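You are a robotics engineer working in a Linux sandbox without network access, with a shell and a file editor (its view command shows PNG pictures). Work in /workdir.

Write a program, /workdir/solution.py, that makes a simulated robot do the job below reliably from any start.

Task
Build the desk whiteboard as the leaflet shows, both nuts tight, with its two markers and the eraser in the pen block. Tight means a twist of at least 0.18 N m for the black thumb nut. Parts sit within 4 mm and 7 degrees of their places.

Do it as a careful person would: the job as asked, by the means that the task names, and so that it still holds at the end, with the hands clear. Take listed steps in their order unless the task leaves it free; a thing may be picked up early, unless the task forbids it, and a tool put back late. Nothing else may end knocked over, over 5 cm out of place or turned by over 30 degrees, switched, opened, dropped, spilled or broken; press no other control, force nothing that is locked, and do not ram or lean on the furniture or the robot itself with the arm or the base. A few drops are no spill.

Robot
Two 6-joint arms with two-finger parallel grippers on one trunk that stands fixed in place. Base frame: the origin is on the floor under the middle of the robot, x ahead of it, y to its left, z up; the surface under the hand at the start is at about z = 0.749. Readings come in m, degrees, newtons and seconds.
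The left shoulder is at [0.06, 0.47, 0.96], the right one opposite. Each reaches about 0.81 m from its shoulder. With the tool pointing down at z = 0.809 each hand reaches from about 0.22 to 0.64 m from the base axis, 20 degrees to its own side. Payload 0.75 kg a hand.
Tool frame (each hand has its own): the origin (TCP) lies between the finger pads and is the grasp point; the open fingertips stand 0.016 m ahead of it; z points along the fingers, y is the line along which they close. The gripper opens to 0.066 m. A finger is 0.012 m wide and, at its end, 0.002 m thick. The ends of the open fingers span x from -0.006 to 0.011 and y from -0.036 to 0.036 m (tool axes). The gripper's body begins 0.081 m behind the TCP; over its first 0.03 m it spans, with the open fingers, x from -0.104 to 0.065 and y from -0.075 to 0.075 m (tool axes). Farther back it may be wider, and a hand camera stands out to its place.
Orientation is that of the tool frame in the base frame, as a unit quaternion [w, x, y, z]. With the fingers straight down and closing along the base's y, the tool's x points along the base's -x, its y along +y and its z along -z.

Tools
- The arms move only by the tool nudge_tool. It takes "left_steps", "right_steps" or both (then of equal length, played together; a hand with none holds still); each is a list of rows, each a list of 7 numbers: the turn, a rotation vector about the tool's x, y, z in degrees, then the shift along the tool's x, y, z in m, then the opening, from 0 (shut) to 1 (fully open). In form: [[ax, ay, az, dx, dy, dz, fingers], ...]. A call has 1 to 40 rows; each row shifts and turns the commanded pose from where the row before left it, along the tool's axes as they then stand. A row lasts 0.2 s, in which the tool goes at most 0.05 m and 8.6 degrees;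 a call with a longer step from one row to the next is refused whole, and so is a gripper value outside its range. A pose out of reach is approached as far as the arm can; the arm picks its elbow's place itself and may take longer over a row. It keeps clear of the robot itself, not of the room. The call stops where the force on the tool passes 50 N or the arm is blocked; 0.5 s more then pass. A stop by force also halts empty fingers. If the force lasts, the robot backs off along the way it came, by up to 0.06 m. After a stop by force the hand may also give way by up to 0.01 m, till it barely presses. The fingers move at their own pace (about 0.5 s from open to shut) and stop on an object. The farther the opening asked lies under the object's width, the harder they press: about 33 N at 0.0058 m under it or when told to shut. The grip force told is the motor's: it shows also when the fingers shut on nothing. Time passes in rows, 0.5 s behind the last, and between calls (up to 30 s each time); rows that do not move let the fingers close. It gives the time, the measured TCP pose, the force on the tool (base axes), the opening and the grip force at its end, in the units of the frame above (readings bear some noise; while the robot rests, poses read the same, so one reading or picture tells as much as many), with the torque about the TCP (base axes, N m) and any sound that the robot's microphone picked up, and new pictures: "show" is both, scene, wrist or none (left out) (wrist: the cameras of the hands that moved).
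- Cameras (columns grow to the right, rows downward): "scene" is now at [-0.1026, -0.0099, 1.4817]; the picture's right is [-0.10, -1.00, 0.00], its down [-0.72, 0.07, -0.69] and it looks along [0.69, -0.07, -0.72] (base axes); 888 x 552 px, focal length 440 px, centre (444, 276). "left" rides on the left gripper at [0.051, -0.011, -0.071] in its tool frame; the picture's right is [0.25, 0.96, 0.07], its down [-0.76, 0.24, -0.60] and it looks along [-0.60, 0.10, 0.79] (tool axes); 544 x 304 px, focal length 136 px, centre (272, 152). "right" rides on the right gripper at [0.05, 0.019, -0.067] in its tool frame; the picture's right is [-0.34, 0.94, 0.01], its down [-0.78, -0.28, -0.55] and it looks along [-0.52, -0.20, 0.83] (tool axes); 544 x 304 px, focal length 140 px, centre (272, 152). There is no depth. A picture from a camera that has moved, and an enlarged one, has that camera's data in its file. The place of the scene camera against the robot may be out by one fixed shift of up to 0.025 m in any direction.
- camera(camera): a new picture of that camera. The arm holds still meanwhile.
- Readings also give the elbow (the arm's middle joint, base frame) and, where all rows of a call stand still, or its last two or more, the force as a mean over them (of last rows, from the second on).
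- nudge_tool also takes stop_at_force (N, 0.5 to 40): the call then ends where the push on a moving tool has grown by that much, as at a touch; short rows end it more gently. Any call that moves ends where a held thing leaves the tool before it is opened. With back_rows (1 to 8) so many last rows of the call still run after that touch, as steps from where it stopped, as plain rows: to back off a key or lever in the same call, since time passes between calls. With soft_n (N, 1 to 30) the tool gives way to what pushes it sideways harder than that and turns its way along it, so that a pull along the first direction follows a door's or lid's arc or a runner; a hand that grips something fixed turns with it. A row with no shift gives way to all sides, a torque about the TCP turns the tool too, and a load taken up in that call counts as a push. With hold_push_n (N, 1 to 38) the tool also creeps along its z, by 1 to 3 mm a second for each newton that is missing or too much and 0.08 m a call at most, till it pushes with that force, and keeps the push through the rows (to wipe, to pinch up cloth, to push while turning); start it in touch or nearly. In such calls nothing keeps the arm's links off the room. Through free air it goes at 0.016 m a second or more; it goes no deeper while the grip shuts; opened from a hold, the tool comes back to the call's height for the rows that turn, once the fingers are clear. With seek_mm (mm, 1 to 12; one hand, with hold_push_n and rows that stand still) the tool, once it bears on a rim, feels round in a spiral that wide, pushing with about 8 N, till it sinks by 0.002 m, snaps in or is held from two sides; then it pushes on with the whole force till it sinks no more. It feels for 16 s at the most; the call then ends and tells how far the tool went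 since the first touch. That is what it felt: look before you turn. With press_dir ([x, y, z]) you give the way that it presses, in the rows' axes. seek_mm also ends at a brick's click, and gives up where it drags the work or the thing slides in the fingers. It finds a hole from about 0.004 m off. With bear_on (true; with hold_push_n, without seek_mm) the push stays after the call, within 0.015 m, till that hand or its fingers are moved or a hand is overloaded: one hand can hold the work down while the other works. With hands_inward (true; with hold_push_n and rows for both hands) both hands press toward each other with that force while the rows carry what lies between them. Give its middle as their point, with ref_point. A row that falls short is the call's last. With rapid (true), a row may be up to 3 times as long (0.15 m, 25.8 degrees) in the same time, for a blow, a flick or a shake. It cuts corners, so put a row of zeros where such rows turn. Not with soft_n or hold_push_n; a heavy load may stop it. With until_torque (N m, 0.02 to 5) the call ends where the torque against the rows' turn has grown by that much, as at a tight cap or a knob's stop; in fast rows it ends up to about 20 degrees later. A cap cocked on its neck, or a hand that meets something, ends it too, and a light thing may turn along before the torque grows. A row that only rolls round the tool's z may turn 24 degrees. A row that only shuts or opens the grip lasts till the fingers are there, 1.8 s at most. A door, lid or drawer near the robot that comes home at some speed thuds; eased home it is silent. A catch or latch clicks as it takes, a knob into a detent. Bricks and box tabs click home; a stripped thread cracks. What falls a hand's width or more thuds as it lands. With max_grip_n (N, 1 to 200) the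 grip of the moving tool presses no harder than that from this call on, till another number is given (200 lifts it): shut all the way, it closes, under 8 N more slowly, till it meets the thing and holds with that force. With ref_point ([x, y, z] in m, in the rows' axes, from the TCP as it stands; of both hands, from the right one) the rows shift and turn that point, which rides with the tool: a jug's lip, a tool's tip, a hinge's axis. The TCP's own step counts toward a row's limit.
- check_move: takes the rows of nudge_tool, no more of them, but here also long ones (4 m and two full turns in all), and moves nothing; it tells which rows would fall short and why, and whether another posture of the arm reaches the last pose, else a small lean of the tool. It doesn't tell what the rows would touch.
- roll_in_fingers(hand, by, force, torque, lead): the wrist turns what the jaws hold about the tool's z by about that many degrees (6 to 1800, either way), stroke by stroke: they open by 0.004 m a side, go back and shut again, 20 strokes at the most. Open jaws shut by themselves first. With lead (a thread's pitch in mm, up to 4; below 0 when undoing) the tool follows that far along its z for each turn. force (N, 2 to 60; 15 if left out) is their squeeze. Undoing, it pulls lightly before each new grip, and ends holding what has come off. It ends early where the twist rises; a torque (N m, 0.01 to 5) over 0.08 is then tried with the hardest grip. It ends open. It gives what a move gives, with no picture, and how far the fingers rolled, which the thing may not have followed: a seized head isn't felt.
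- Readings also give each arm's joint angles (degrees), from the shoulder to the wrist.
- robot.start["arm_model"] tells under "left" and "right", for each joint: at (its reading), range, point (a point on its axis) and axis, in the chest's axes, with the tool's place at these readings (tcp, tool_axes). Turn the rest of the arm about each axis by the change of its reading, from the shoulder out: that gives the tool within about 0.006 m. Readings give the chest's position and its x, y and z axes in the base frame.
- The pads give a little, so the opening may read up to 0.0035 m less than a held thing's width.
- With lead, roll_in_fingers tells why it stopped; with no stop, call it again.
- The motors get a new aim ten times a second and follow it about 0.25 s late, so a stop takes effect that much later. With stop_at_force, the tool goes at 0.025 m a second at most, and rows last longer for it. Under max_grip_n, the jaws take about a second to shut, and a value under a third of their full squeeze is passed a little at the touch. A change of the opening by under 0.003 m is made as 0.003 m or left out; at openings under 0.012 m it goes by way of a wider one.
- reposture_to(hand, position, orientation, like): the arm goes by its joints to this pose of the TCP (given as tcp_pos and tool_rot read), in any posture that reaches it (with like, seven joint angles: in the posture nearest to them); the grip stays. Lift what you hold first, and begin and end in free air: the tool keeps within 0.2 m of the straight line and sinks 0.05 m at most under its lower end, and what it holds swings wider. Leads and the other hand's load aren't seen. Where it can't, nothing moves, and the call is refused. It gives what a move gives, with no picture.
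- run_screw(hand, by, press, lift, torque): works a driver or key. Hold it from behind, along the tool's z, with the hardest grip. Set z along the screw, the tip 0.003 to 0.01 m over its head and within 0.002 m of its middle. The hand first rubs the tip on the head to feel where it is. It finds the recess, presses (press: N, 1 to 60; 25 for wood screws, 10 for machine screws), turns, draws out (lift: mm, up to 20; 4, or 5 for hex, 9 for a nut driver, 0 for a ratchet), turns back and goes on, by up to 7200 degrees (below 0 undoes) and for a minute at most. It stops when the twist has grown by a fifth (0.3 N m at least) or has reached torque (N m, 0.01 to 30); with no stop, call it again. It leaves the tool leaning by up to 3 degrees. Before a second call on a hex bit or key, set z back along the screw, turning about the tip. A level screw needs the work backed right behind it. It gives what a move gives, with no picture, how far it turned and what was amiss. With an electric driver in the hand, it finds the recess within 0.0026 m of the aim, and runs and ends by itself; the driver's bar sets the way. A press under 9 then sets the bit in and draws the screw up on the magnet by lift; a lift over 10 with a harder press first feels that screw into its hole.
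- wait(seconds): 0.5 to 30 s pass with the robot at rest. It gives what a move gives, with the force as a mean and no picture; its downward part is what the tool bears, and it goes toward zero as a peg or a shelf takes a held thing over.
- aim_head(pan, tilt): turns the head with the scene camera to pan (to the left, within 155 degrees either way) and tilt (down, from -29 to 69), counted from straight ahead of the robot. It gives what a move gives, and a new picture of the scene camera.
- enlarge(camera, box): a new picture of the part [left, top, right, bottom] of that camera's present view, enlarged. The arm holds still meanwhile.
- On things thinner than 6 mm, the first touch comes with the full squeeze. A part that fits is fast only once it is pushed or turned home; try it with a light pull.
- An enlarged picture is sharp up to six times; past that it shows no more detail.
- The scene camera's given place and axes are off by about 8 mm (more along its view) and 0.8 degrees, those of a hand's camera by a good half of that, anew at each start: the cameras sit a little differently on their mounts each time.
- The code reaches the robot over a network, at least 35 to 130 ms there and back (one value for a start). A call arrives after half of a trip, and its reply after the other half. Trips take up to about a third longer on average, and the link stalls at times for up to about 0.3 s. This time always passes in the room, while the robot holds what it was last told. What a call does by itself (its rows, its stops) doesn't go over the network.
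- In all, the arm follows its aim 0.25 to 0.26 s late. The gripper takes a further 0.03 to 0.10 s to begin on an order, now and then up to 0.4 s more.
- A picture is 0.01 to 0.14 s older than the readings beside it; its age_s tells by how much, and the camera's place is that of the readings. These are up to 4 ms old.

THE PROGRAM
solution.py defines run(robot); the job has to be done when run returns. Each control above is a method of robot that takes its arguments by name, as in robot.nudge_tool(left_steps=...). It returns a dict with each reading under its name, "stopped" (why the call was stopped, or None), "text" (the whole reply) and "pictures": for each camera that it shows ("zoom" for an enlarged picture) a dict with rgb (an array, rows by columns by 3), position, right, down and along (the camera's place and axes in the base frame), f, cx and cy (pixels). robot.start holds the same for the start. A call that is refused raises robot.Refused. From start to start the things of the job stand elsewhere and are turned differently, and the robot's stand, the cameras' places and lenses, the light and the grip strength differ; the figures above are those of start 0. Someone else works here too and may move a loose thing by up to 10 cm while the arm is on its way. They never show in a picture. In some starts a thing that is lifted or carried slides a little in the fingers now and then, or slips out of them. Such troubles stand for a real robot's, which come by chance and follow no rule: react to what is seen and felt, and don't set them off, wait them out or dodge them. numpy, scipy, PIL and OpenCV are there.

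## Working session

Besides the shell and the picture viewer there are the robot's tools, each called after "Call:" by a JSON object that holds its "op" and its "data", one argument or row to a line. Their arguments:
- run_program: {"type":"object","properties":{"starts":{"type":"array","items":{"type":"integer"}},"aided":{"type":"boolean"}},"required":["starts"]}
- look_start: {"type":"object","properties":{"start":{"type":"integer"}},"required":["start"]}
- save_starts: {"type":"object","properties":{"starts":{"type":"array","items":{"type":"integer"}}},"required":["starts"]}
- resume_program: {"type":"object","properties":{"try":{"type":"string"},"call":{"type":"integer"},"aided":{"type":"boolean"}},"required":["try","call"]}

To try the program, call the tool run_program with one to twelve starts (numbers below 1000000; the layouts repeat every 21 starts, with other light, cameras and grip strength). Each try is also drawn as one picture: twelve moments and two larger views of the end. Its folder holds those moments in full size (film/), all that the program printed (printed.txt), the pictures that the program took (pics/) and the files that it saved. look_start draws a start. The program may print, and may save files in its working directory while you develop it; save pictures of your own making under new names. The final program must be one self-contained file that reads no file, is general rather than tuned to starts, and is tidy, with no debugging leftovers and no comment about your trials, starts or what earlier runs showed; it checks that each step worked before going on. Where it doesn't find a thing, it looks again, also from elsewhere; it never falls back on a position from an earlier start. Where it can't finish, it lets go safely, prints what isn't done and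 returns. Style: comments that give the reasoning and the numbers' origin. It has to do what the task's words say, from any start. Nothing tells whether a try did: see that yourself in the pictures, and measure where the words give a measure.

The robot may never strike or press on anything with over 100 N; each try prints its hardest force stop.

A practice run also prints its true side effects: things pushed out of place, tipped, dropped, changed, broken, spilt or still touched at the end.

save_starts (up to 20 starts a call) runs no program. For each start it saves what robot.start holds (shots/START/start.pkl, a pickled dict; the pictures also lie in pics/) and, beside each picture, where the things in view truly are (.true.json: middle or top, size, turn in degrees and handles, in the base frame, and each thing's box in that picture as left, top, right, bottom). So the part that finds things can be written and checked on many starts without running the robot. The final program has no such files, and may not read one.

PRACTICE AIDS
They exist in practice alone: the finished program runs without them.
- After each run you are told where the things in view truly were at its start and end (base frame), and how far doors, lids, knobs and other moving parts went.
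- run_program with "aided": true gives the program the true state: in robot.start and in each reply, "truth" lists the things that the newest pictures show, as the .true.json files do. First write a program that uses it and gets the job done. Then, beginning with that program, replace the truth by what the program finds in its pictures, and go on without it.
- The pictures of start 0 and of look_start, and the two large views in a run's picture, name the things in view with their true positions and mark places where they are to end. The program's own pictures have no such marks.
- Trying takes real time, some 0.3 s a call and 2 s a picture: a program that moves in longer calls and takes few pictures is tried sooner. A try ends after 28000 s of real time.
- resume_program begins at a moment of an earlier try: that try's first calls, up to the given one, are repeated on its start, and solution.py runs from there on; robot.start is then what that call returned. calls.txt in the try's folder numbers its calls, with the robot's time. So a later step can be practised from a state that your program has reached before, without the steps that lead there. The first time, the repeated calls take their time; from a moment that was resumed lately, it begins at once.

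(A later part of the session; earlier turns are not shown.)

Call:
{"op": "run_program", "data": {
  "starts": [187,182,181,174,168,169,171,173,176,186]
}}

```text
start 187: the program ran to its end; ended at 2555 s after 1610 calls; force stops 0; side effects: none; picture: runs/044_start187/film.png
truly, at the start (base frame, m): grooved post middle [0.639, 0.224, 0.868], turned -8.0 degrees; grooved post middle [0.561, 0.233, 0.868], turned -7.0 degrees; cross rail middle [0.519, 0.167, 0.778], turned 177.0 degrees; cork strip middle [0.477, -0.369, 0.778], turned 174.0 degrees; cross rail middle [0.53, 0.128, 0.778], turned 174.0 degrees; white panel middle [0.47, -0.433, 0.812], turned 174.0 degrees; top bar middle [0.539, 0.068, 0.777], turned 176.0 degrees; yellow sign middle [0.437, -0.392, 0.779], turned 168.0 degrees; pen block middle [0.398, -0.061, 0.775], turned -116.0 degrees; slim blue marker middle [0.42, 0.248, 0.82], turned 27.0 degrees; slim red marker middle [0.483, 0.241, 0.82], turned 10.0 degrees; green eraser middle [0.417, -0.465, 0.777], turned -131.0 degrees; black thumb nut middle [0.64, -0.406, 0.761], turned -79.0 degrees; black thumb nut middle [0.398, -0.183, 0.768], turned 172.0 degrees; framing board middle [0.505, -0.106, 0.77], turned -96.0 degrees; memo board foot middle [0.564, -0.113, 0.782], turned -96.0 degrees
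truly, at the end (base frame, m): grooved post middle [0.587, -0.233, 0.884], turned -98.0 degrees; grooved post middle [0.611, 0.001, 0.884], turned 83.0 degrees; cross rail middle [0.599, -0.116, 0.809], turned -96.0 degrees; cork strip middle [0.599, -0.116, 0.833], turned 84.0 degrees; cross rail middle [0.599, -0.116, 0.857], turned 84.0 degrees; white panel middle [0.599, -0.116, 0.915], turned 84.0 degrees; top bar middle [0.599, -0.116, 0.973], turned 84.0 degrees; yellow sign middle [0.599, -0.116, 0.987], turned -96.0 degrees; pen block middle [0.53, -0.109, 0.79], turned -96.0 degrees; slim blue marker middle [0.535, -0.055, 0.835], turned 77.0 degrees; slim red marker middle [0.531, -0.094, 0.835], turned -85.0 degrees; green eraser middle [0.527, -0.148, 0.808], turned 84.0 degrees; black thumb nut middle [0.611, 0.004, 0.986], turned 75.0 degrees; black thumb nut middle [0.587, -0.236, 0.986], turned -4.0 degrees
truly, parts that move: top desk drawer slides from 0 (shut) to 340 (open) mm: 0 at the start, 0 to 0 on the way, 0 at the end; plus key slides from 0 (shut) to 2 (open) mm: -0 at the start, -0 to -0 on the way, -0 at the end

start 182: the program ran to its end; ended at 2841 s after 1784 calls; force stops 0; side effects: none; picture: runs/044_start182/film.png
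truly, at the start (base frame, m): grooved post middle [0.571, 0.266, 0.858], turned -87.0 degrees; grooved post middle [0.495, 0.261, 0.858], turned -176.0 degrees; cross rail middle [0.475, 0.217, 0.77], turned -178.0 degrees; cork strip middle [0.507, -0.35, 0.77], turned -179.0 degrees; cross rail middle [0.462, 0.168, 0.77], turned 170.0 degrees; white panel middle [0.518, -0.392, 0.804], turned -176.0 degrees; top bar middle [0.497, 0.111, 0.769], turned -178.0 degrees; yellow sign middle [0.386, -0.243, 0.775], turned 94.0 degrees; pen block middle [0.394, -0.079, 0.767], turned -71.0 degrees; slim blue marker middle [0.357, 0.253, 0.811], turned 44.0 degrees; slim red marker middle [0.418, 0.256, 0.811], turned -128.0 degrees; green eraser middle [0.623, -0.272, 0.769], turned -166.0 degrees; framing board middle [0.497, -0.073, 0.763], turned -86.0 degrees; memo board foot middle [0.554, -0.069, 0.774], turned -86.0 degrees
truly, at the end (base frame, m): grooved post middle [0.595, -0.182, 0.873], turned -86.0 degrees; grooved post middle [0.581, 0.047, 0.873], turned 92.0 degrees; cross rail middle [0.588, -0.067, 0.847], turned -87.0 degrees; cork strip middle [0.588, -0.067, 0.824], turned -86.0 degrees; cross rail middle [0.588, -0.068, 0.8], turned -86.0 degrees; white panel middle [0.587, -0.067, 0.904], turned 93.0 degrees; top bar middle [0.587, -0.067, 0.96], turned 93.0 degrees; yellow sign middle [0.587, -0.068, 0.973], turned -86.0 degrees; pen block middle [0.52, -0.072, 0.782], turned -86.0 degrees; slim blue marker middle [0.517, -0.019, 0.826], turned -29.0 degrees; slim red marker middle [0.519, -0.057, 0.826], turned 166.0 degrees; green eraser middle [0.523, -0.11, 0.799], turned -86.0 degrees; black thumb nut middle [0.581, 0.05, 0.973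], turned 171.0 degrees; black thumb nut middle [0.595, -0.185, 0.973], turned 141.0 degrees; minus key middle [0.495, 0.74, 0.761], slid to -0.0 (shut 0.0, open 0.002); times key middle [0.516, 0.726, 0.761], slid to -0.0 (shut 0.0, open 0.002)
truly, parts that move: minus key slides from 0 (shut) to 2 (open) mm: -0 at the start, -0 to -0 on the way, -0 at the end; times key slides from 0 (shut) to 2 (open) mm: -0 at the start, -0 to -0 on the way, -0 at the end; plus key slides from 0 (shut) to 2 (open) mm: -0 at the start, -0 to -0 on the way, -0 at the end; divide key slides from 0 (shut) to 2 (open) mm: -0 at the start, -0 to -0 on the way, -0 at the end; top desk drawer slides from 0 (shut) to 340 (open) mm: 0 at the start, 0 to 0 on the way, 0 at the end

start 181: the program ran to its end; ended at 2238 s after 1463 calls; force stops 0; side effects: none; picture: runs/044_start181/film.png
truly, at the start (base frame, m): grooved post middle [0.534, 0.303, 0.874], turned -170.0 degrees; grooved post middle [0.455, 0.294, 0.874], turned -81.0 degrees; cross rail middle [0.441, 0.25, 0.779], turned -3.0 degrees; cork strip middle [0.507, -0.318, 0.783], turned -173.0 degrees; cross rail middle [0.439, 0.195, 0.783], turned 173.0 degrees; white panel middle [0.515, -0.382, 0.818], turned -173.0 degrees; top bar middle [0.451, 0.118, 0.782], turned -171.0 degrees; yellow sign middle [0.335, -0.172, 0.772], turned -139.0 degrees; pen block middle [0.359, -0.025, 0.78], turned -100.0 degrees; slim blue marker middle [0.313, 0.277, 0.825], turned 73.0 degrees; slim red marker middle [0.376, 0.284, 0.825], turned 128.0 degrees; green eraser middle [0.466, -0.243, 0.782], turned -160.0 degrees; black thumb nut middle [0.64, -0.201, 0.773], turned 76.0 degrees;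 framing board middle [0.476, -0.053, 0.775], turned -83.0 degrees; memo board foot middle [0.535, -0.046, 0.787], turned -83.0 degrees
truly, at the end (base frame, m): grooved post middle [0.586, -0.159, 0.89], turned -85.0 degrees; grooved post middle [0.556, 0.077, 0.89], turned 95.0 degrees; cross rail middle [0.571, -0.041, 0.863], turned 97.0 degrees; cork strip middle [0.571, -0.041, 0.838], turned -83.0 degrees; cross rail middle [0.571, -0.041, 0.814], turned -83.0 degrees; white panel middle [0.571, -0.041, 0.921], turned 97.0 degrees; top bar middle [0.571, -0.041, 0.98], turned 98.0 degrees; yellow sign middle [0.571, -0.041, 0.994], turned -82.0 degrees; pen block middle [0.501, -0.05, 0.795], turned -83.0 degrees; slim blue marker middle [0.494, 0.006, 0.841], turned 21.0 degrees; slim red marker middle [0.499, -0.034, 0.841], turned -175.0 degrees; green eraser middle [0.505, -0.089, 0.813], turned 97.0 degrees; black thumb nut middle [0.556, 0.08, 0.993], turned 55.0 degrees; black thumb nut middle [0.586, -0.162, 0.993], turned -24.0 degrees; plus key middle [0.506, 0.711, 0.773], slid to -0.0 (shut 0.0, open 0.002); equals key middle [0.485, 0.731, 0.773], slid to -0.0 (shut 0.0, open 0.002)
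truly, parts that move: plus key slides from 0 (shut) to 2 (open) mm: -0 at the start, -0 to -0 on the way, -0 at the end; equals key slides from 0 (shut) to 2 (open) mm: -0 at the start, -0 to -0 on the way, -0 at the end; zero key slides from 0 (shut) to 2 (open) mm: -0 at the start, -0 to -0 on the way, -0 at the end; top desk drawer slides from 0 (shut) to 340 (open) mm: 61 at the start, 61 to 61 on the way, 61 at the end

start 174: the program ran to its end; ended at 2325 s after 1487 calls; force stops 0; side effects: none; picture: runs/044_start174/film.png
truly, at the start (base frame, m): grooved post middle [0.534, 0.447, 0.858], turned -171.0 degrees; grooved post middle [0.455, 0.441, 0.858], turned 91.0 degrees; cross rail middle [0.435, 0.386, 0.767], turned 7.0 degrees; cork strip middle [0.488, -0.171, 0.767], turned -175.0 degrees; cross rail middle [0.458, 0.325, 0.767], turned -170.0 degrees; white panel middle [0.494, -0.234, 0.802], turned -175.0 degrees; top bar middle [0.444, 0.286, 0.766], turned -173.0 degrees; yellow sign middle [0.642, -0.174, 0.756], turned -49.0 degrees; pen block middle [0.35, 0.129, 0.764], turned 89.0 degrees; slim blue marker middle [0.312, 0.428, 0.809], turned 120.0 degrees; slim red marker middle [0.376, 0.434, 0.809], turned 161.0 degrees; green eraser middle [0.519, -0.107, 0.766], turned 46.0 degrees; black thumb nut middle [0.35, 0.0, 0.758], turned -67.0 degrees; black thumb nut middle [0.441, -0.011, 0.758], turned 53.0 degrees; framing board middle [0.465, 0.095, 0.76], turned -85.0 degrees; memo board foot middle [0.524, 0.1, 0.771], turned -85.0 degrees
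truly, at the end (base frame, m): grooved post middle [0.573, -0.014, 0.874], turned -86.0 degrees; grooved post middle [0.549, 0.222, 0.874], turned 94.0 degrees; cross rail middle [0.561, 0.104, 0.798], turned 96.0 degrees; cork strip middle [0.561, 0.104, 0.822], turned -84.0 degrees; cross rail middle [0.561, 0.104, 0.847], turned -84.0 degrees; white panel middle [0.561, 0.104, 0.905], turned -84.0 degrees; top bar middle [0.561, 0.105, 0.964], turned 96.0 degrees; yellow sign middle [0.56, 0.105, 0.978], turned 96.0 degrees; pen block middle [0.491, 0.098, 0.78], turned -84.0 degrees; slim blue marker middle [0.486, 0.152, 0.825], turned -136.0 degrees; slim red marker middle [0.489, 0.113, 0.825], turned -55.0 degrees; green eraser middle [0.495, 0.058, 0.798], turned 95.0 degrees; black thumb nut middle [0.549, 0.225, 0.977], turned -160.0 degrees; black thumb nut middle [0.573, -0.017, 0.977], turned -89.0 degrees
truly, parts that move: plus key slides from 0 (shut) to 2 (open) mm: -0 at the start, -0 to -0 on the way, -0 at the end; top desk drawer slides from 0 (shut) to 340 (open) mm: 60.4 at the start, 60.4 to 60.4 on the way, 60.4 at the end

start 168: the program ran to its end; ended at 1981 s after 1337 calls; force stops 0; side effects: none; picture: runs/044_start168/film.png
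truly, at the start (base frame, m): grooved post middle [0.455, 0.257, 0.866], turned -174.0 degrees; grooved post middle [0.388, 0.223, 0.866], turned -11.0 degrees; cross rail middle [0.363, 0.188, 0.775], turned -170.0 degrees; cork strip middle [0.423, -0.363, 0.775], turned -157.0 degrees; cross rail middle [0.381, 0.136, 0.775], turned -174.0 degrees; white panel middle [0.44, -0.421, 0.81], turned -158.0 degrees; top bar middle [0.379, 0.1, 0.774], turned -177.0 degrees; yellow sign middle [0.26, -0.253, 0.776], turned 83.0 degrees; pen block middle [0.278, -0.087, 0.772], turned -112.0 degrees; slim blue marker middle [0.234, 0.233, 0.817], turned 133.0 degrees; slim red marker middle [0.298, 0.24, 0.817], turned 20.0 degrees; green eraser middle [0.349, -0.234, 0.774], turned -154.0 degrees; black thumb nut middle [0.526, -0.278, 0.765], turned -33.0 degrees; framing board middle [0.394, -0.098, 0.767], turned -84.0 degrees; memo board foot middle [0.453, -0.091, 0.779], turned -84.0 degrees; whiteboard leaflet middle [0.715, 0.045, 0.882], turned -84.0 degrees
truly, at the end (base frame, m): grooved post middle [0.478, 0.032, 0.882], turned 93.0 degrees; grooved post middle [0.501, -0.205, 0.882], turned -87.0 degrees; cross rail middle [0.489, -0.087, 0.806], turned 96.0 degrees; cork strip middle [0.489, -0.087, 0.83], turned 96.0 degrees; cross rail middle [0.489, -0.086, 0.854], turned -84.0 degrees; white panel middle [0.489, -0.086, 0.913], turned 96.0 degrees; top bar middle [0.489, -0.086, 0.972], turned -85.0 degrees; yellow sign middle [0.489, -0.086, 0.986], turned -84.0 degrees; pen block middle [0.419, -0.093, 0.787], turned -84.0 degrees; slim blue marker middle [0.414, -0.037, 0.833], turned 67.0 degrees; slim red marker middle [0.418, -0.077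, 0.833], turned -17.0 degrees; green eraser middle [0.423, -0.132, 0.805], turned -85.0 degrees; black thumb nut middle [0.501, -0.208, 0.985], turned -15.0 degrees; black thumb nut middle [0.477, 0.035, 0.985], turned -158.0 degrees; plus key middle [0.389, 0.669, 0.765], slid to -0.0 (shut 0.0, open 0.002); minus key middle [0.414, 0.674, 0.765], slid to -0.0 (shut 0.0, open 0.002)
truly, parts that move: plus key slides from 0 (shut) to 2 (open) mm: -0 at the start, -0 to -0 on the way, -0 at the end; minus key slides from 0 (shut) to 2 (open) mm: -0 at the start, -0 to -0 on the way, -0 at the end; times key slides from 0 (shut) to 2 (open) mm: -0 at the start, -0 to -0 on the way, -0 at the end

start 169: the program ran to its end; ended at 2324 s after 1513 calls; force stops 0; side effects: none; picture: runs/044_start169/film.png
truly, at the start (base frame, m): grooved post middle [0.583, 0.321, 0.854], turned 177.0 degrees; grooved post middle [0.533, 0.315, 0.854], turned 179.0 degrees; cross rail middle [0.525, 0.256, 0.767], turned 1.0 degrees; cork strip middle [0.502, -0.267, 0.768], turned 179.0 degrees; cross rail middle [0.524, 0.212, 0.767], turned -177.0 degrees; white panel middle [0.49, -0.328, 0.801], turned 17.0 degrees; top bar middle [0.518, 0.177, 0.766], turned -174.0 degrees; yellow sign middle [0.561, -0.397, 0.76], turned 22.0 degrees; pen block middle [0.403, 0.007, 0.765], turned 100.0 degrees; slim blue marker middle [0.397, 0.318, 0.808], turned -75.0 degrees; slim red marker middle [0.458, 0.316, 0.808], turned 166.0 degrees; green eraser middle [0.588, -0.216, 0.766], turned 119.0 degrees; black thumb nut middle [0.46, -0.072, 0.758], turned 75.0 degrees; black thumb nut middle [0.471, 0.034, 0.758], turned -40.0 degrees; framing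 board middle [0.508, -0.014, 0.76], turned -91.0 degrees; memo board foot middle [0.564, -0.015, 0.771], turned -91.0 degrees
truly, at the end (base frame, m): grooved post middle [0.599, -0.127, 0.869], turned -93.0 degrees; grooved post middle [0.601, 0.098, 0.869], turned 87.0 degrees; cross rail middle [0.6, -0.014, 0.797], turned -90.0 degrees; cork strip middle [0.6, -0.015, 0.82], turned -90.0 degrees; cross rail middle [0.6, -0.015, 0.843], turned 90.0 degrees; white panel middle [0.6, -0.014, 0.899], turned 90.0 degrees; top bar middle [0.6, -0.015, 0.955], turned 89.0 degrees; yellow sign middle [0.6, -0.014, 0.968], turned 89.0 degrees; pen block middle [0.534, -0.014, 0.78], turned -90.0 degrees; slim blue marker middle [0.534, 0.038, 0.823], turned -156.0 degrees; slim red marker middle [0.534, 0.0, 0.823], turned 113.0 degrees; green eraser middle [0.534, -0.053, 0.796], turned 90.0 degrees; black thumb nut middle [0.599, -0.13, 0.967], turned 91.0 degrees; black thumb nut middle [0.601, 0.101, 0.967], turned -10.0 degrees

start 171: the program ran to its end; ended at 2130 s after 1422 calls; force stops 0; side effects: none; picture: runs/044_start171/film.png
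truly, at the start (base frame, m): grooved post middle [0.546, 0.376, 0.866], turned 178.0 degrees; grooved post middle [0.466, 0.379, 0.866], turned -92.0 degrees; cross rail middle [0.441, 0.333, 0.774], turned 175.0 degrees; cork strip middle [0.416, -0.228, 0.775], turned -158.0 degrees; cross rail middle [0.449, 0.289, 0.774], turned 177.0 degrees; white panel middle [0.422, -0.3, 0.81], turned 178.0 degrees; top bar middle [0.441, 0.221, 0.773], turned 178.0 degrees; yellow sign middle [0.3, -0.063, 0.775], turned -134.0 degrees; pen block middle [0.337, 0.097, 0.771], turned -69.0 degrees; slim blue marker middle [0.322, 0.384, 0.817], turned 76.0 degrees; slim red marker middle [0.387, 0.382, 0.817], turned -85.0 degrees; green eraser middle [0.494, -0.34, 0.773], turned -5.0 degrees; black thumb nut middle [0.249, -0.178, 0.761], turned 88.0 degrees; black thumb nut middle [0.568, -0.144, 0.765], turned 175.0 degrees; framing board middle [0.434, 0.033, 0.767], turned -92.0 degrees; memo board foot middle [0.494, 0.03, 0.778], turned -92.0 degrees
truly, at the end (base frame, m): grooved post middle [0.526, -0.09, 0.882], turned -94.0 degrees; grooved post middle [0.533, 0.149, 0.882], turned 86.0 degrees; cross rail middle [0.53, 0.029, 0.855], turned -92.0 degrees; cork strip middle [0.53, 0.03, 0.83], turned 88.0 degrees; cross rail middle [0.529, 0.029, 0.806], turned -92.0 degrees; white panel middle [0.529, 0.03, 0.914], turned -92.0 degrees; top bar middle [0.53, 0.03, 0.972], turned 88.0 degrees; yellow sign middle [0.529, 0.03, 0.986], turned -92.0 degrees; pen block middle [0.459, 0.032, 0.787], turned -92.0 degrees; slim blue marker middle [0.462, 0.088, 0.833], turned 32.0 degrees; slim red marker middle [0.46, 0.048, 0.833], turned 46.0 degrees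; green eraser middle [0.458, -0.007, 0.805], turned 87.0 degrees; black thumb nut middle [0.525, -0.093, 0.986], turned 62.0 degrees; black thumb nut middle [0.533, 0.152, 0.986], turned -135.0 degrees; small whiteboard middle [0.615, 0.575, 0.753], turned -90.0 degrees
truly, parts that move: plus key slides from 0 (shut) to 2 (open) mm: -0 at the start, -0 to -0 on the way, -0 at the end

start 173: the program ran to its end; ended at 2286 s after 1485 calls; force stops 0; side effects: none; picture: runs/044_start173/film.png
truly, at the start (base frame, m): grooved post middle [0.592, 0.334, 0.859], turned 176.0 degrees; grooved post middle [0.513, 0.339, 0.859], turned 174.0 degrees; cross rail middle [0.488, 0.292, 0.768], turned 180.0 degrees; cork strip middle [0.461, -0.273, 0.768], turned -164.0 degrees; cross rail middle [0.486, 0.232, 0.768], turned 1.0 degrees; white panel middle [0.451, -0.337, 0.803], turned 176.0 degrees; top bar middle [0.497, 0.182, 0.767], turned -169.0 degrees; yellow sign middle [0.52, -0.297, 0.769], turned 175.0 degrees; pen block middle [0.316, 0.042, 0.765], turned -95.0 degrees; slim blue marker middle [0.369, 0.348, 0.81], turned 80.0 degrees; slim red marker middle [0.434, 0.344, 0.81], turned -84.0 degrees; green eraser middle [0.4, -0.131, 0.767], turned -31.0 degrees; black thumb nut middle [0.48, -0.228, 0.758], turned 9.0 degrees; black thumb nut middle [0.43, 0.092, 0.758], turned 130.0 degrees; framing board middle [0.471, -0.006, 0.76], turned -94.0 degrees; memo board foot middle [0.531, -0.009, 0.772], turned -94.0 degrees
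truly, at the end (base frame, m): grooved post middle [0.562, -0.129, 0.875], turned -95.0 degrees; grooved post middle [0.574, 0.109, 0.875], turned 85.0 degrees; cross rail middle [0.568, -0.01, 0.848], turned -93.0 degrees; cork strip middle [0.568, -0.01, 0.823], turned 87.0 degrees; cross rail middle [0.568, -0.009, 0.799], turned -93.0 degrees; white panel middle [0.568, -0.01, 0.907], turned 87.0 degrees; top bar middle [0.568, -0.009, 0.965], turned 87.0 degrees; yellow sign middle [0.567, -0.009, 0.979], turned -93.0 degrees; pen block middle [0.498, -0.007, 0.78], turned -93.0 degrees; slim blue marker middle [0.5, 0.048, 0.826], turned 135.0 degrees; slim red marker middle [0.498, 0.009, 0.826], turned 11.0 degrees; green eraser middle [0.496, -0.046, 0.798], turned 87.0 degrees; black thumb nut middle [0.561, -0.132, 0.979], turned 120.0 degrees; black thumb nut middle [0.574, 0.112, 0.979], turned 172.0 degrees

start 176: the program ran to its end; ended at 1900 s after 1309 calls; force stops 0; side effects: none; picture: runs/044_start176/film.png
truly, at the start (base frame, m): grooved post middle [0.511, 0.18, 0.866], turned 174.0 degrees; grooved post middle [0.432, 0.188, 0.866], turned 174.0 degrees; cross rail middle [0.406, 0.13, 0.774], turned 163.0 degrees; cork strip middle [0.351, -0.426, 0.774], turned 174.0 degrees; cross rail middle [0.408, 0.083, 0.774], turned -9.0 degrees; white panel middle [0.344, -0.491, 0.809], turned 174.0 degrees; top bar middle [0.409, 0.022, 0.773], turned 179.0 degrees; yellow sign middle [0.33, -0.097, 0.775], turned -86.0 degrees; pen block middle [0.281, -0.123, 0.771], turned 84.0 degrees; slim blue marker middle [0.352, 0.196, 0.817], turned -72.0 degrees; slim red marker middle [0.288, 0.202, 0.817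], turned 151.0 degrees; green eraser middle [0.292, -0.375, 0.773], turned -43.0 degrees; black thumb nut middle [0.514, -0.28, 0.764], turned 138.0 degrees; black thumb nut middle [0.318, -0.222, 0.764], turned -16.0 degrees; framing board middle [0.377, -0.158, 0.766], turned -96.0 degrees; memo board foot middle [0.437, -0.164, 0.778], turned -96.0 degrees
truly, at the end (base frame, m): grooved post middle [0.46, -0.286, 0.882], turned -98.0 degrees; grooved post middle [0.484, -0.048, 0.882], turned 82.0 degrees; cross rail middle [0.472, -0.167, 0.854], turned -96.0 degrees; cork strip middle [0.472, -0.167, 0.83], turned -96.0 degrees; cross rail middle [0.472, -0.167, 0.806], turned -96.0 degrees; white panel middle [0.472, -0.167, 0.914], turned 84.0 degrees; top bar middle [0.472, -0.167, 0.973], turned -96.0 degrees; yellow sign middle [0.473, -0.167, 0.987], turned -96.0 degrees; pen block middle [0.402, -0.16, 0.787], turned -96.0 degrees; slim blue marker middle [0.408, -0.105, 0.833], turned -1.0 degrees; slim red marker middle [0.404, -0.144, 0.833], turned 96.0 degrees; green eraser middle [0.399, -0.199, 0.805], turned 84.0 degrees; black thumb nut middle [0.46, -0.289, 0.986], turned 119.0 degrees; black thumb nut middle [0.484, -0.045, 0.986], turned -49.0 degrees; plus key middle [0.624, 0.592, 0.764], slid to -0.0 (shut 0.0, open 0.002); equals key middle [0.617, 0.62, 0.764], slid to -0.0 (shut 0.0, open 0.002)
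truly, parts that move: plus key slides from 0 (shut) to 2 (open) mm: -0 at the start, -0 to -0 on the way, -0 at the end; equals key slides from 0 (shut) to 2 (open) mm: -0 at the start, -0 to -0 on the way, -0 at the end; top desk drawer slides from 0 (shut) to 340 (open) mm: 0 at the start, 0 to 0 on the way, 0 at the end

start 186: the program ran to its end; ended at 2148 s after 1456 calls; force stops 0; side effects: none; picture: runs/044_start186/film.png
truly, at the start (base frame, m): grooved post middle [0.486, 0.329, 0.857], turned 98.0 degrees; grooved post middle [0.383, 0.316, 0.857], turned -178.0 degrees; cross rail middle [0.391, 0.264, 0.767], turned -168.0 degrees; cork strip middle [0.455, -0.28, 0.768], turned -174.0 degrees; cross rail middle [0.395, 0.225, 0.767], turned -166.0 degrees; white panel middle [0.462, -0.343, 0.802], turned -174.0 degrees; top bar middle [0.413, 0.153, 0.766], turned -172.0 degrees; yellow sign middle [0.238, -0.019, 0.748], turned -93.0 degrees; pen block middle [0.367, 0.023, 0.764], turned -86.0 degrees; slim blue marker middle [0.332, 0.312, 0.809], turned -124.0 degrees; slim red marker middle [0.269, 0.305, 0.809], turned 23.0 degrees; green eraser middle [0.307, -0.34, 0.766], turned -166.0 degrees; black thumb nut middle [0.608, -0.155, 0.751], turned -10.0 degrees; framing board middle [0.427, -0.02, 0.76], turned -84.0 degrees; memo board foot middle [0.485, -0.013, 0.771], turned -84.0 degrees; whiteboard leaflet middle [0.706, 0.132, 0.875], turned -81.0 degrees
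truly, at the end (base frame, m): grooved post middle [0.509, 0.109, 0.872], turned 95.0 degrees; grooved post middle [0.538, -0.122, 0.872], turned -85.0 degrees; cross rail middle [0.523, -0.006, 0.846], turned -83.0 degrees; cork strip middle [0.523, -0.007, 0.822], turned 97.0 degrees; cross rail middle [0.523, -0.006, 0.798], turned 97.0 degrees; white panel middle [0.523, -0.006, 0.904], turned -83.0 degrees; top bar middle [0.523, -0.006, 0.961], turned 97.0 degrees; yellow sign middle [0.523, -0.006, 0.975], turned 97.0 degrees; pen block middle [0.455, -0.016, 0.78], turned -83.0 degrees; slim blue marker middle [0.448, 0.038, 0.825], turned -17.0 degrees; slim red marker middle [0.453, 0.0, 0.825], turned -29.0 degrees; green eraser middle [0.459, -0.055, 0.797], turned 97.0 degrees; black thumb nut middle [0.508, 0.112, 0.974], turned -42.0 degrees; black thumb nut middle [0.538, -0.125, 0.974], turned -117.0 degrees; small whiteboard middle [0.525, 0.546, 0.746], turned -77.0 degrees; plus key middle [0.431, 0.749, 0.758], slid to -0.0 (shut 0.0, open 0.002)
truly, parts that move: plus key slides from 0 (shut) to 2 (open) mm: -0 at the start, -0 to -0 on the way, -0 at the end; minus key slides from 0 (shut) to 2 (open) mm: -0 at the start, -0 to -0 on the way, -0 at the end
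```

```bash
cd /workdir && ls runs | tail -12 && tail -30 /tmp/moved1.txt; pgrep -af python | head
```

```text
043_start164
043_start166
044_start168
044_start169
044_start171
044_start173
044_start174
044_start176
044_start181
044_start182
044_start186
044_start187
840 043_start159 right_nut [ -22. -162.    7.] look 184 take 1.4 fg 2.9 ok
841 038_start120 block [-177.   72.   13.] look 459 take 0.8 fg 12.1 ok
842 038_start120 eraser [ -80. -212.   15.] look 463 take 0.8 fg 15.5 ok
843 038_start115 eraser [-196. -286.   15.] look 347 take 0.7 fg 9.9 ok
844 038_start140 right_nut [   7. -417.   -2.] look 186 take 1.6 fg 4.4 ok
845 043_start158 right_nut [ 162. -180.    3.] look 35 take 5.7 fg 6.7 ok
846 043_start158 left_nut [ 148. -257.    3.] look 114 take 1.9 fg 5.8 ok
847 038_start129 sign [-111.  -51.   18.] look 449 take 1.9 fg 11.2 ok
848 038_start131 eraser [ -48. -182.   16.] look 240 take 1.1 fg 10.8 ok
849 043_start154 sign [-262. -194.    8.] look 538 take 0.8 fg 12.1 ok
850 043_start149 sign [-258. -137.   15.] look 381 take 0.7 fg 5.2 ok
851 038_start130 eraser [-261. -265.   12.] look 233 take 0.8 fg 17.1 ok
852 043_start154 eraser [  60. -173.   21.] look 49 take 4.2 fg 16.6 ok
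853 043_start146 left_nut [ -42. -324.    7.] look 480 take 1.5 fg inf aside
854 038_start140 right_nut [  50. -423.   -2.] look 126 take 2.2 fg 4.5 ok
855 038_start140 left_nut [  51. -395.   -2.] look 137 take 2.2 fg inf aside
856 038_start115 block [-125.   25.   13.] look 466 take 0.9 fg 11.2 ok
857 043_start166 sign [ -66. -256.   17.] look 414 take 0.7 fg 6.4 ok
858 043_start158 block [-84. -73.  14.] look 305 take 4.4 fg 14.8 ok
859 038_start115 sign [ -95. -128.   17.] look 390 take 0.8 fg 4.9 ok
860 038_start133 sign [-251.  -94.    8.] look 571 take 0.8 fg 12.1 ok
861 043_start154 left_nut [ -84. -123.    7.] look 266 take 2.0 fg inf aside
862 038_start130 right_nut [ -25. -234.    7.] look 377 take 1.7 fg 9.5 ok
863 038_start130 eraser [-237. -316.   12.] look 323 take 0.7 fg 17.2 ok
864 038_start121 right_nut [ 147. -371.   -2.] look 69 take 3.6 fg 9.8 ok
865 038_start140 right_nut [   8. -383.   -2.] look 279 take 1.6 fg 4.6 ok
866 043_start149 sign [-129. -101.   24.] look 457 take 0.8 fg 6.1 ok
867 043_start164 left_nut [-95.  17.   7.] look 278 take 1.9 fg inf aside
868 038_start140 eraser [ -40. -201.   15.] look 219 take 0.8 fg 9.9 ok
869 043_start154 eraser [ 176. -224.   12.] look 32 take inf fg inf FAIL
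```

```bash
cd /workdir && for d in runs/044_*; do echo "== $d"; awk '/=====/{st=$6" "$7} /SETBACK|CRASH|nut is down/{print st": "$0}' $d/out.txt | cut -c1-200; done
```

```text
== runs/044_start168
left nut: The nut is down; its last strokes read up to 0.53 N m.
right nut: The nut is down; its last strokes read up to 0.71 N m.
red marker: [1290 t1928 w3190 c202] SETBACK the right wrist does not turn over command_any:1046 < travel:1121 < go:1431 < bring:2833 < build_in:2979 < step:2998 < <lambda>:3129 < persist:3092
== runs/044_start169
left nut: The nut is down; its last strokes read up to 0.35 N m.
right nut: The nut is down; its last strokes read up to 0.38 N m.
== runs/044_start171
: [90 t138 w253 c43] SETBACK the nut is not where it was seen inspect:1954 < clear_the_back:3028 < persist:3092
left nut: The nut is down; its last strokes read up to 0.46 N m.
right nut: The nut is down; its last strokes read up to 0.42 N m.
== runs/044_start173
left nut: The nut is down; its last strokes read up to 0.33 N m.
right nut: The nut is down; its last strokes read up to 0.41 N m.
== runs/044_start174
left nut: The nut is down; its last strokes read up to 0.45 N m.
right nut: The nut is down; its last strokes read up to 0.36 N m.
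== runs/044_start176
left nut: The nut is down; its last strokes read up to 0.43 N m.
right nut: The nut is down; its last strokes read up to 0.39 N m.
== runs/044_start181
left nut: The nut is down; its last strokes read up to 0.52 N m.
right nut: The nut is down; its last strokes read up to 0.49 N m.
== runs/044_start182
left nut: The nut is down; its last strokes read up to 0.21 N m.
right nut: The nut is down; its last strokes read up to 0.51 N m.
== runs/044_start186
lower rail: [329 t438 w676 c97] SETBACK the right wrist does not turn over command_any:1046 < travel:1121 < go:1431 < bring:2833 < build_in:2979 < step:2998 < <lambda>:3129 < persist:3092
left nut: The nut is down; its last strokes read up to 0.44 N m.
right nut: The nut is down; its last strokes read up to 0.38 N m.
== runs/044_start187
panel : [547 t718 w1132 c126] SETBACK the right arm was stopped: stopped in row 7 (right hand): the held thing left the tool; the commanded pose is now the measured one heed:1055 < send:1021 < follow:
left nut: The nut is down; its last strokes read up to 0.42 N m.
right nut: The nut is down; its last strokes read up to 0.43 N m.
```

```bash
cd /workdir && awk '{print $NF}' /tmp/moved1.txt | sort | uniq -c; grep -E "FAIL|shove" /tmp/moved1.txt | awk '{print $3, $NF}' | sort | uniq -c; grep FAIL /tmp/moved1.txt | head -40; wc -l src/*.py; cat exp/hook.py | head -80
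```

```text
     24 FAIL
    108 aside
    735 ok
      3 shove
     16 eraser FAIL
      3 eraser shove
      8 sign FAIL
64 043_start153 sign [ 151. -315.   -3.] look 62 take inf fg inf FAIL
80 043_start154 eraser [ 181. -277.   12.] look 38 take inf fg inf FAIL
127 043_start154 eraser [ 151. -211.   12.] look 33 take inf fg inf FAIL
154 043_start154 eraser [ 168. -193.   12.] look 18 take inf fg inf FAIL
193 043_start153 sign [ 183. -269.   -3.] look 26 take inf fg inf FAIL
221 038_start133 eraser [ 163. -215.   12.] look 28 take inf fg inf FAIL
242 043_start153 sign [ 145. -277.   -3.] look 53 take inf fg inf FAIL
248 038_start133 eraser [ 164. -238.   12.] look 34 take inf fg inf FAIL
260 043_start154 eraser [ 149. -196.   12.] look 24 take inf fg inf FAIL
326 043_start153 sign [ 186. -267.   -3.] look 10 take inf fg inf FAIL
445 043_start154 eraser [ 156. -210.   12.] look 19 take inf fg inf FAIL
500 043_start154 eraser [ 147. -194.   12.] look 22 take inf fg inf FAIL
540 043_start153 sign [ 169. -240.   -3.] look 16 take inf fg inf FAIL
550 043_start154 eraser [ 162. -218.   12.] look 23 take inf fg inf FAIL
553 043_start153 sign [ 155. -285.   -3.] look 42 take inf fg inf FAIL
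567 038_start133 eraser [ 150. -190.   12.] look 19 take inf fg inf FAIL
593 043_start154 eraser [ 149. -195.   12.] look 22 take inf fg inf FAIL
639 043_start153 sign [ 192. -260.   -3.] look 13 take inf fg inf FAIL
645 038_start133 eraser [ 156. -208.   12.] look 30 take inf fg inf FAIL
781 038_start133 eraser [ 159. -215.   12.] look 24 take inf fg inf FAIL
793 043_start153 sign [ 163. -302.   -3.] look 42 take inf fg inf FAIL
817 038_start133 eraser [ 153. -184.   12.] look 11 take inf fg inf FAIL
831 043_start154 eraser [ 158. -210.   12.] look 18 take inf fg inf FAIL
869 043_start154 eraser [ 176. -224.   12.] look 32 take inf fg inf FAIL
   274 src/a_geometry.py
   232 src/b_fitting.py
   144 src/c_kit.py
   246 src/d_kinematics.py
   252 src/e_arm.py
   323 src/f_cell.py
   513 src/g_finding.py
   288 src/h_plan.py
   183 src/i_jobs.py
   642 src/j_work.py
    40 src/k_run.py
    24 src/kin0.py
    19 src/plot.py
  3180 total
_made=made
def made(recipe,scale):
    s=_made(recipe,scale);s.key=(recipe.__name__,float(scale));return s
_pinit=Picture.__init__
def _pi(self,data,camera): _pinit(self,data,camera);self.meta={a:b for a,b in data.items() if a!='rgb'}
Picture.__init__=_pi
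_SH={}
def _dump(R,obj,path):
    class P(pickle.Pickler):
        def persistent_id(_,o):
            if o is R: return 'robot'
            if isinstance(o,Backdrop): return '_NONE'
            if isinstance(o,Shape) and hasattr(o,'key'): return o.key
            n=getattr(o,'__name__',None) if callable(o) else None
            if isinstance(n,str) and globals().get(n) is o and getattr(o,'__module__',None)==Body.__module__: return n
    P(open(path,'wb')).dump(obj)
def _load(R,path):
    class U(pickle.Unpickler):
        def persistent_load(_,n):
            if isinstance(n,tuple):
                if n not in _SH: _SH[n]=made(globals()[n[0]],n[1])
                return _SH[n]
            return R if n=='robot' else globals()[n]
    return U(open(path,'rb')).load()
def _cp(s,b,tag): _dump(s,b,'state_%s_%d.pkl'%(tag.replace(' ','_'),s.base+len(s.log)));s.save()
def _rs(s,path): s.base=int(path.split('_')[-1][:-4]);return _load(s,path)
Logged.checkpoint=_cp;Logged.restore=_rs
_survey0=Cell.survey;_still0=Cell.still_pictures;_ARGS=[None]
def _survey1(self,priors,views,mishap=None):
    _ARGS[0]=(priors,mishap)
    try: return _survey0(self,priors,views,mishap)
    finally: _ARGS[0]=None
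def _still1(self,views):
    pics=_still0(self,views);R=self.robot
    if isinstance(R,Logged):
        os.makedirs('case',exist_ok=True);_dump(R,(self,_ARGS[0],[(p.camera,p.meta) for p in pics]),'case/%04d_%s.pkl'%(R.base+len(R.log),R.tag if _ARGS[0] else 'inspect'))
    return pics
Cell.survey=_survey1;Cell.still_pictures=_still1
_ga=Logged.__getattr__
def _ga1(s,name):
    f=_ga(s,name)
    def call(**k):
        r=f(**k)
        for c in sorted(r.get('pictures',{})): r['pictures'][c]['k']=s.__dict__.setdefault('np',0);s.np+=1
        return r
    return call
Logged.__getattr__=_ga1
_NONE=None;Part.backdrop=None;Cell.backdrop=None
```

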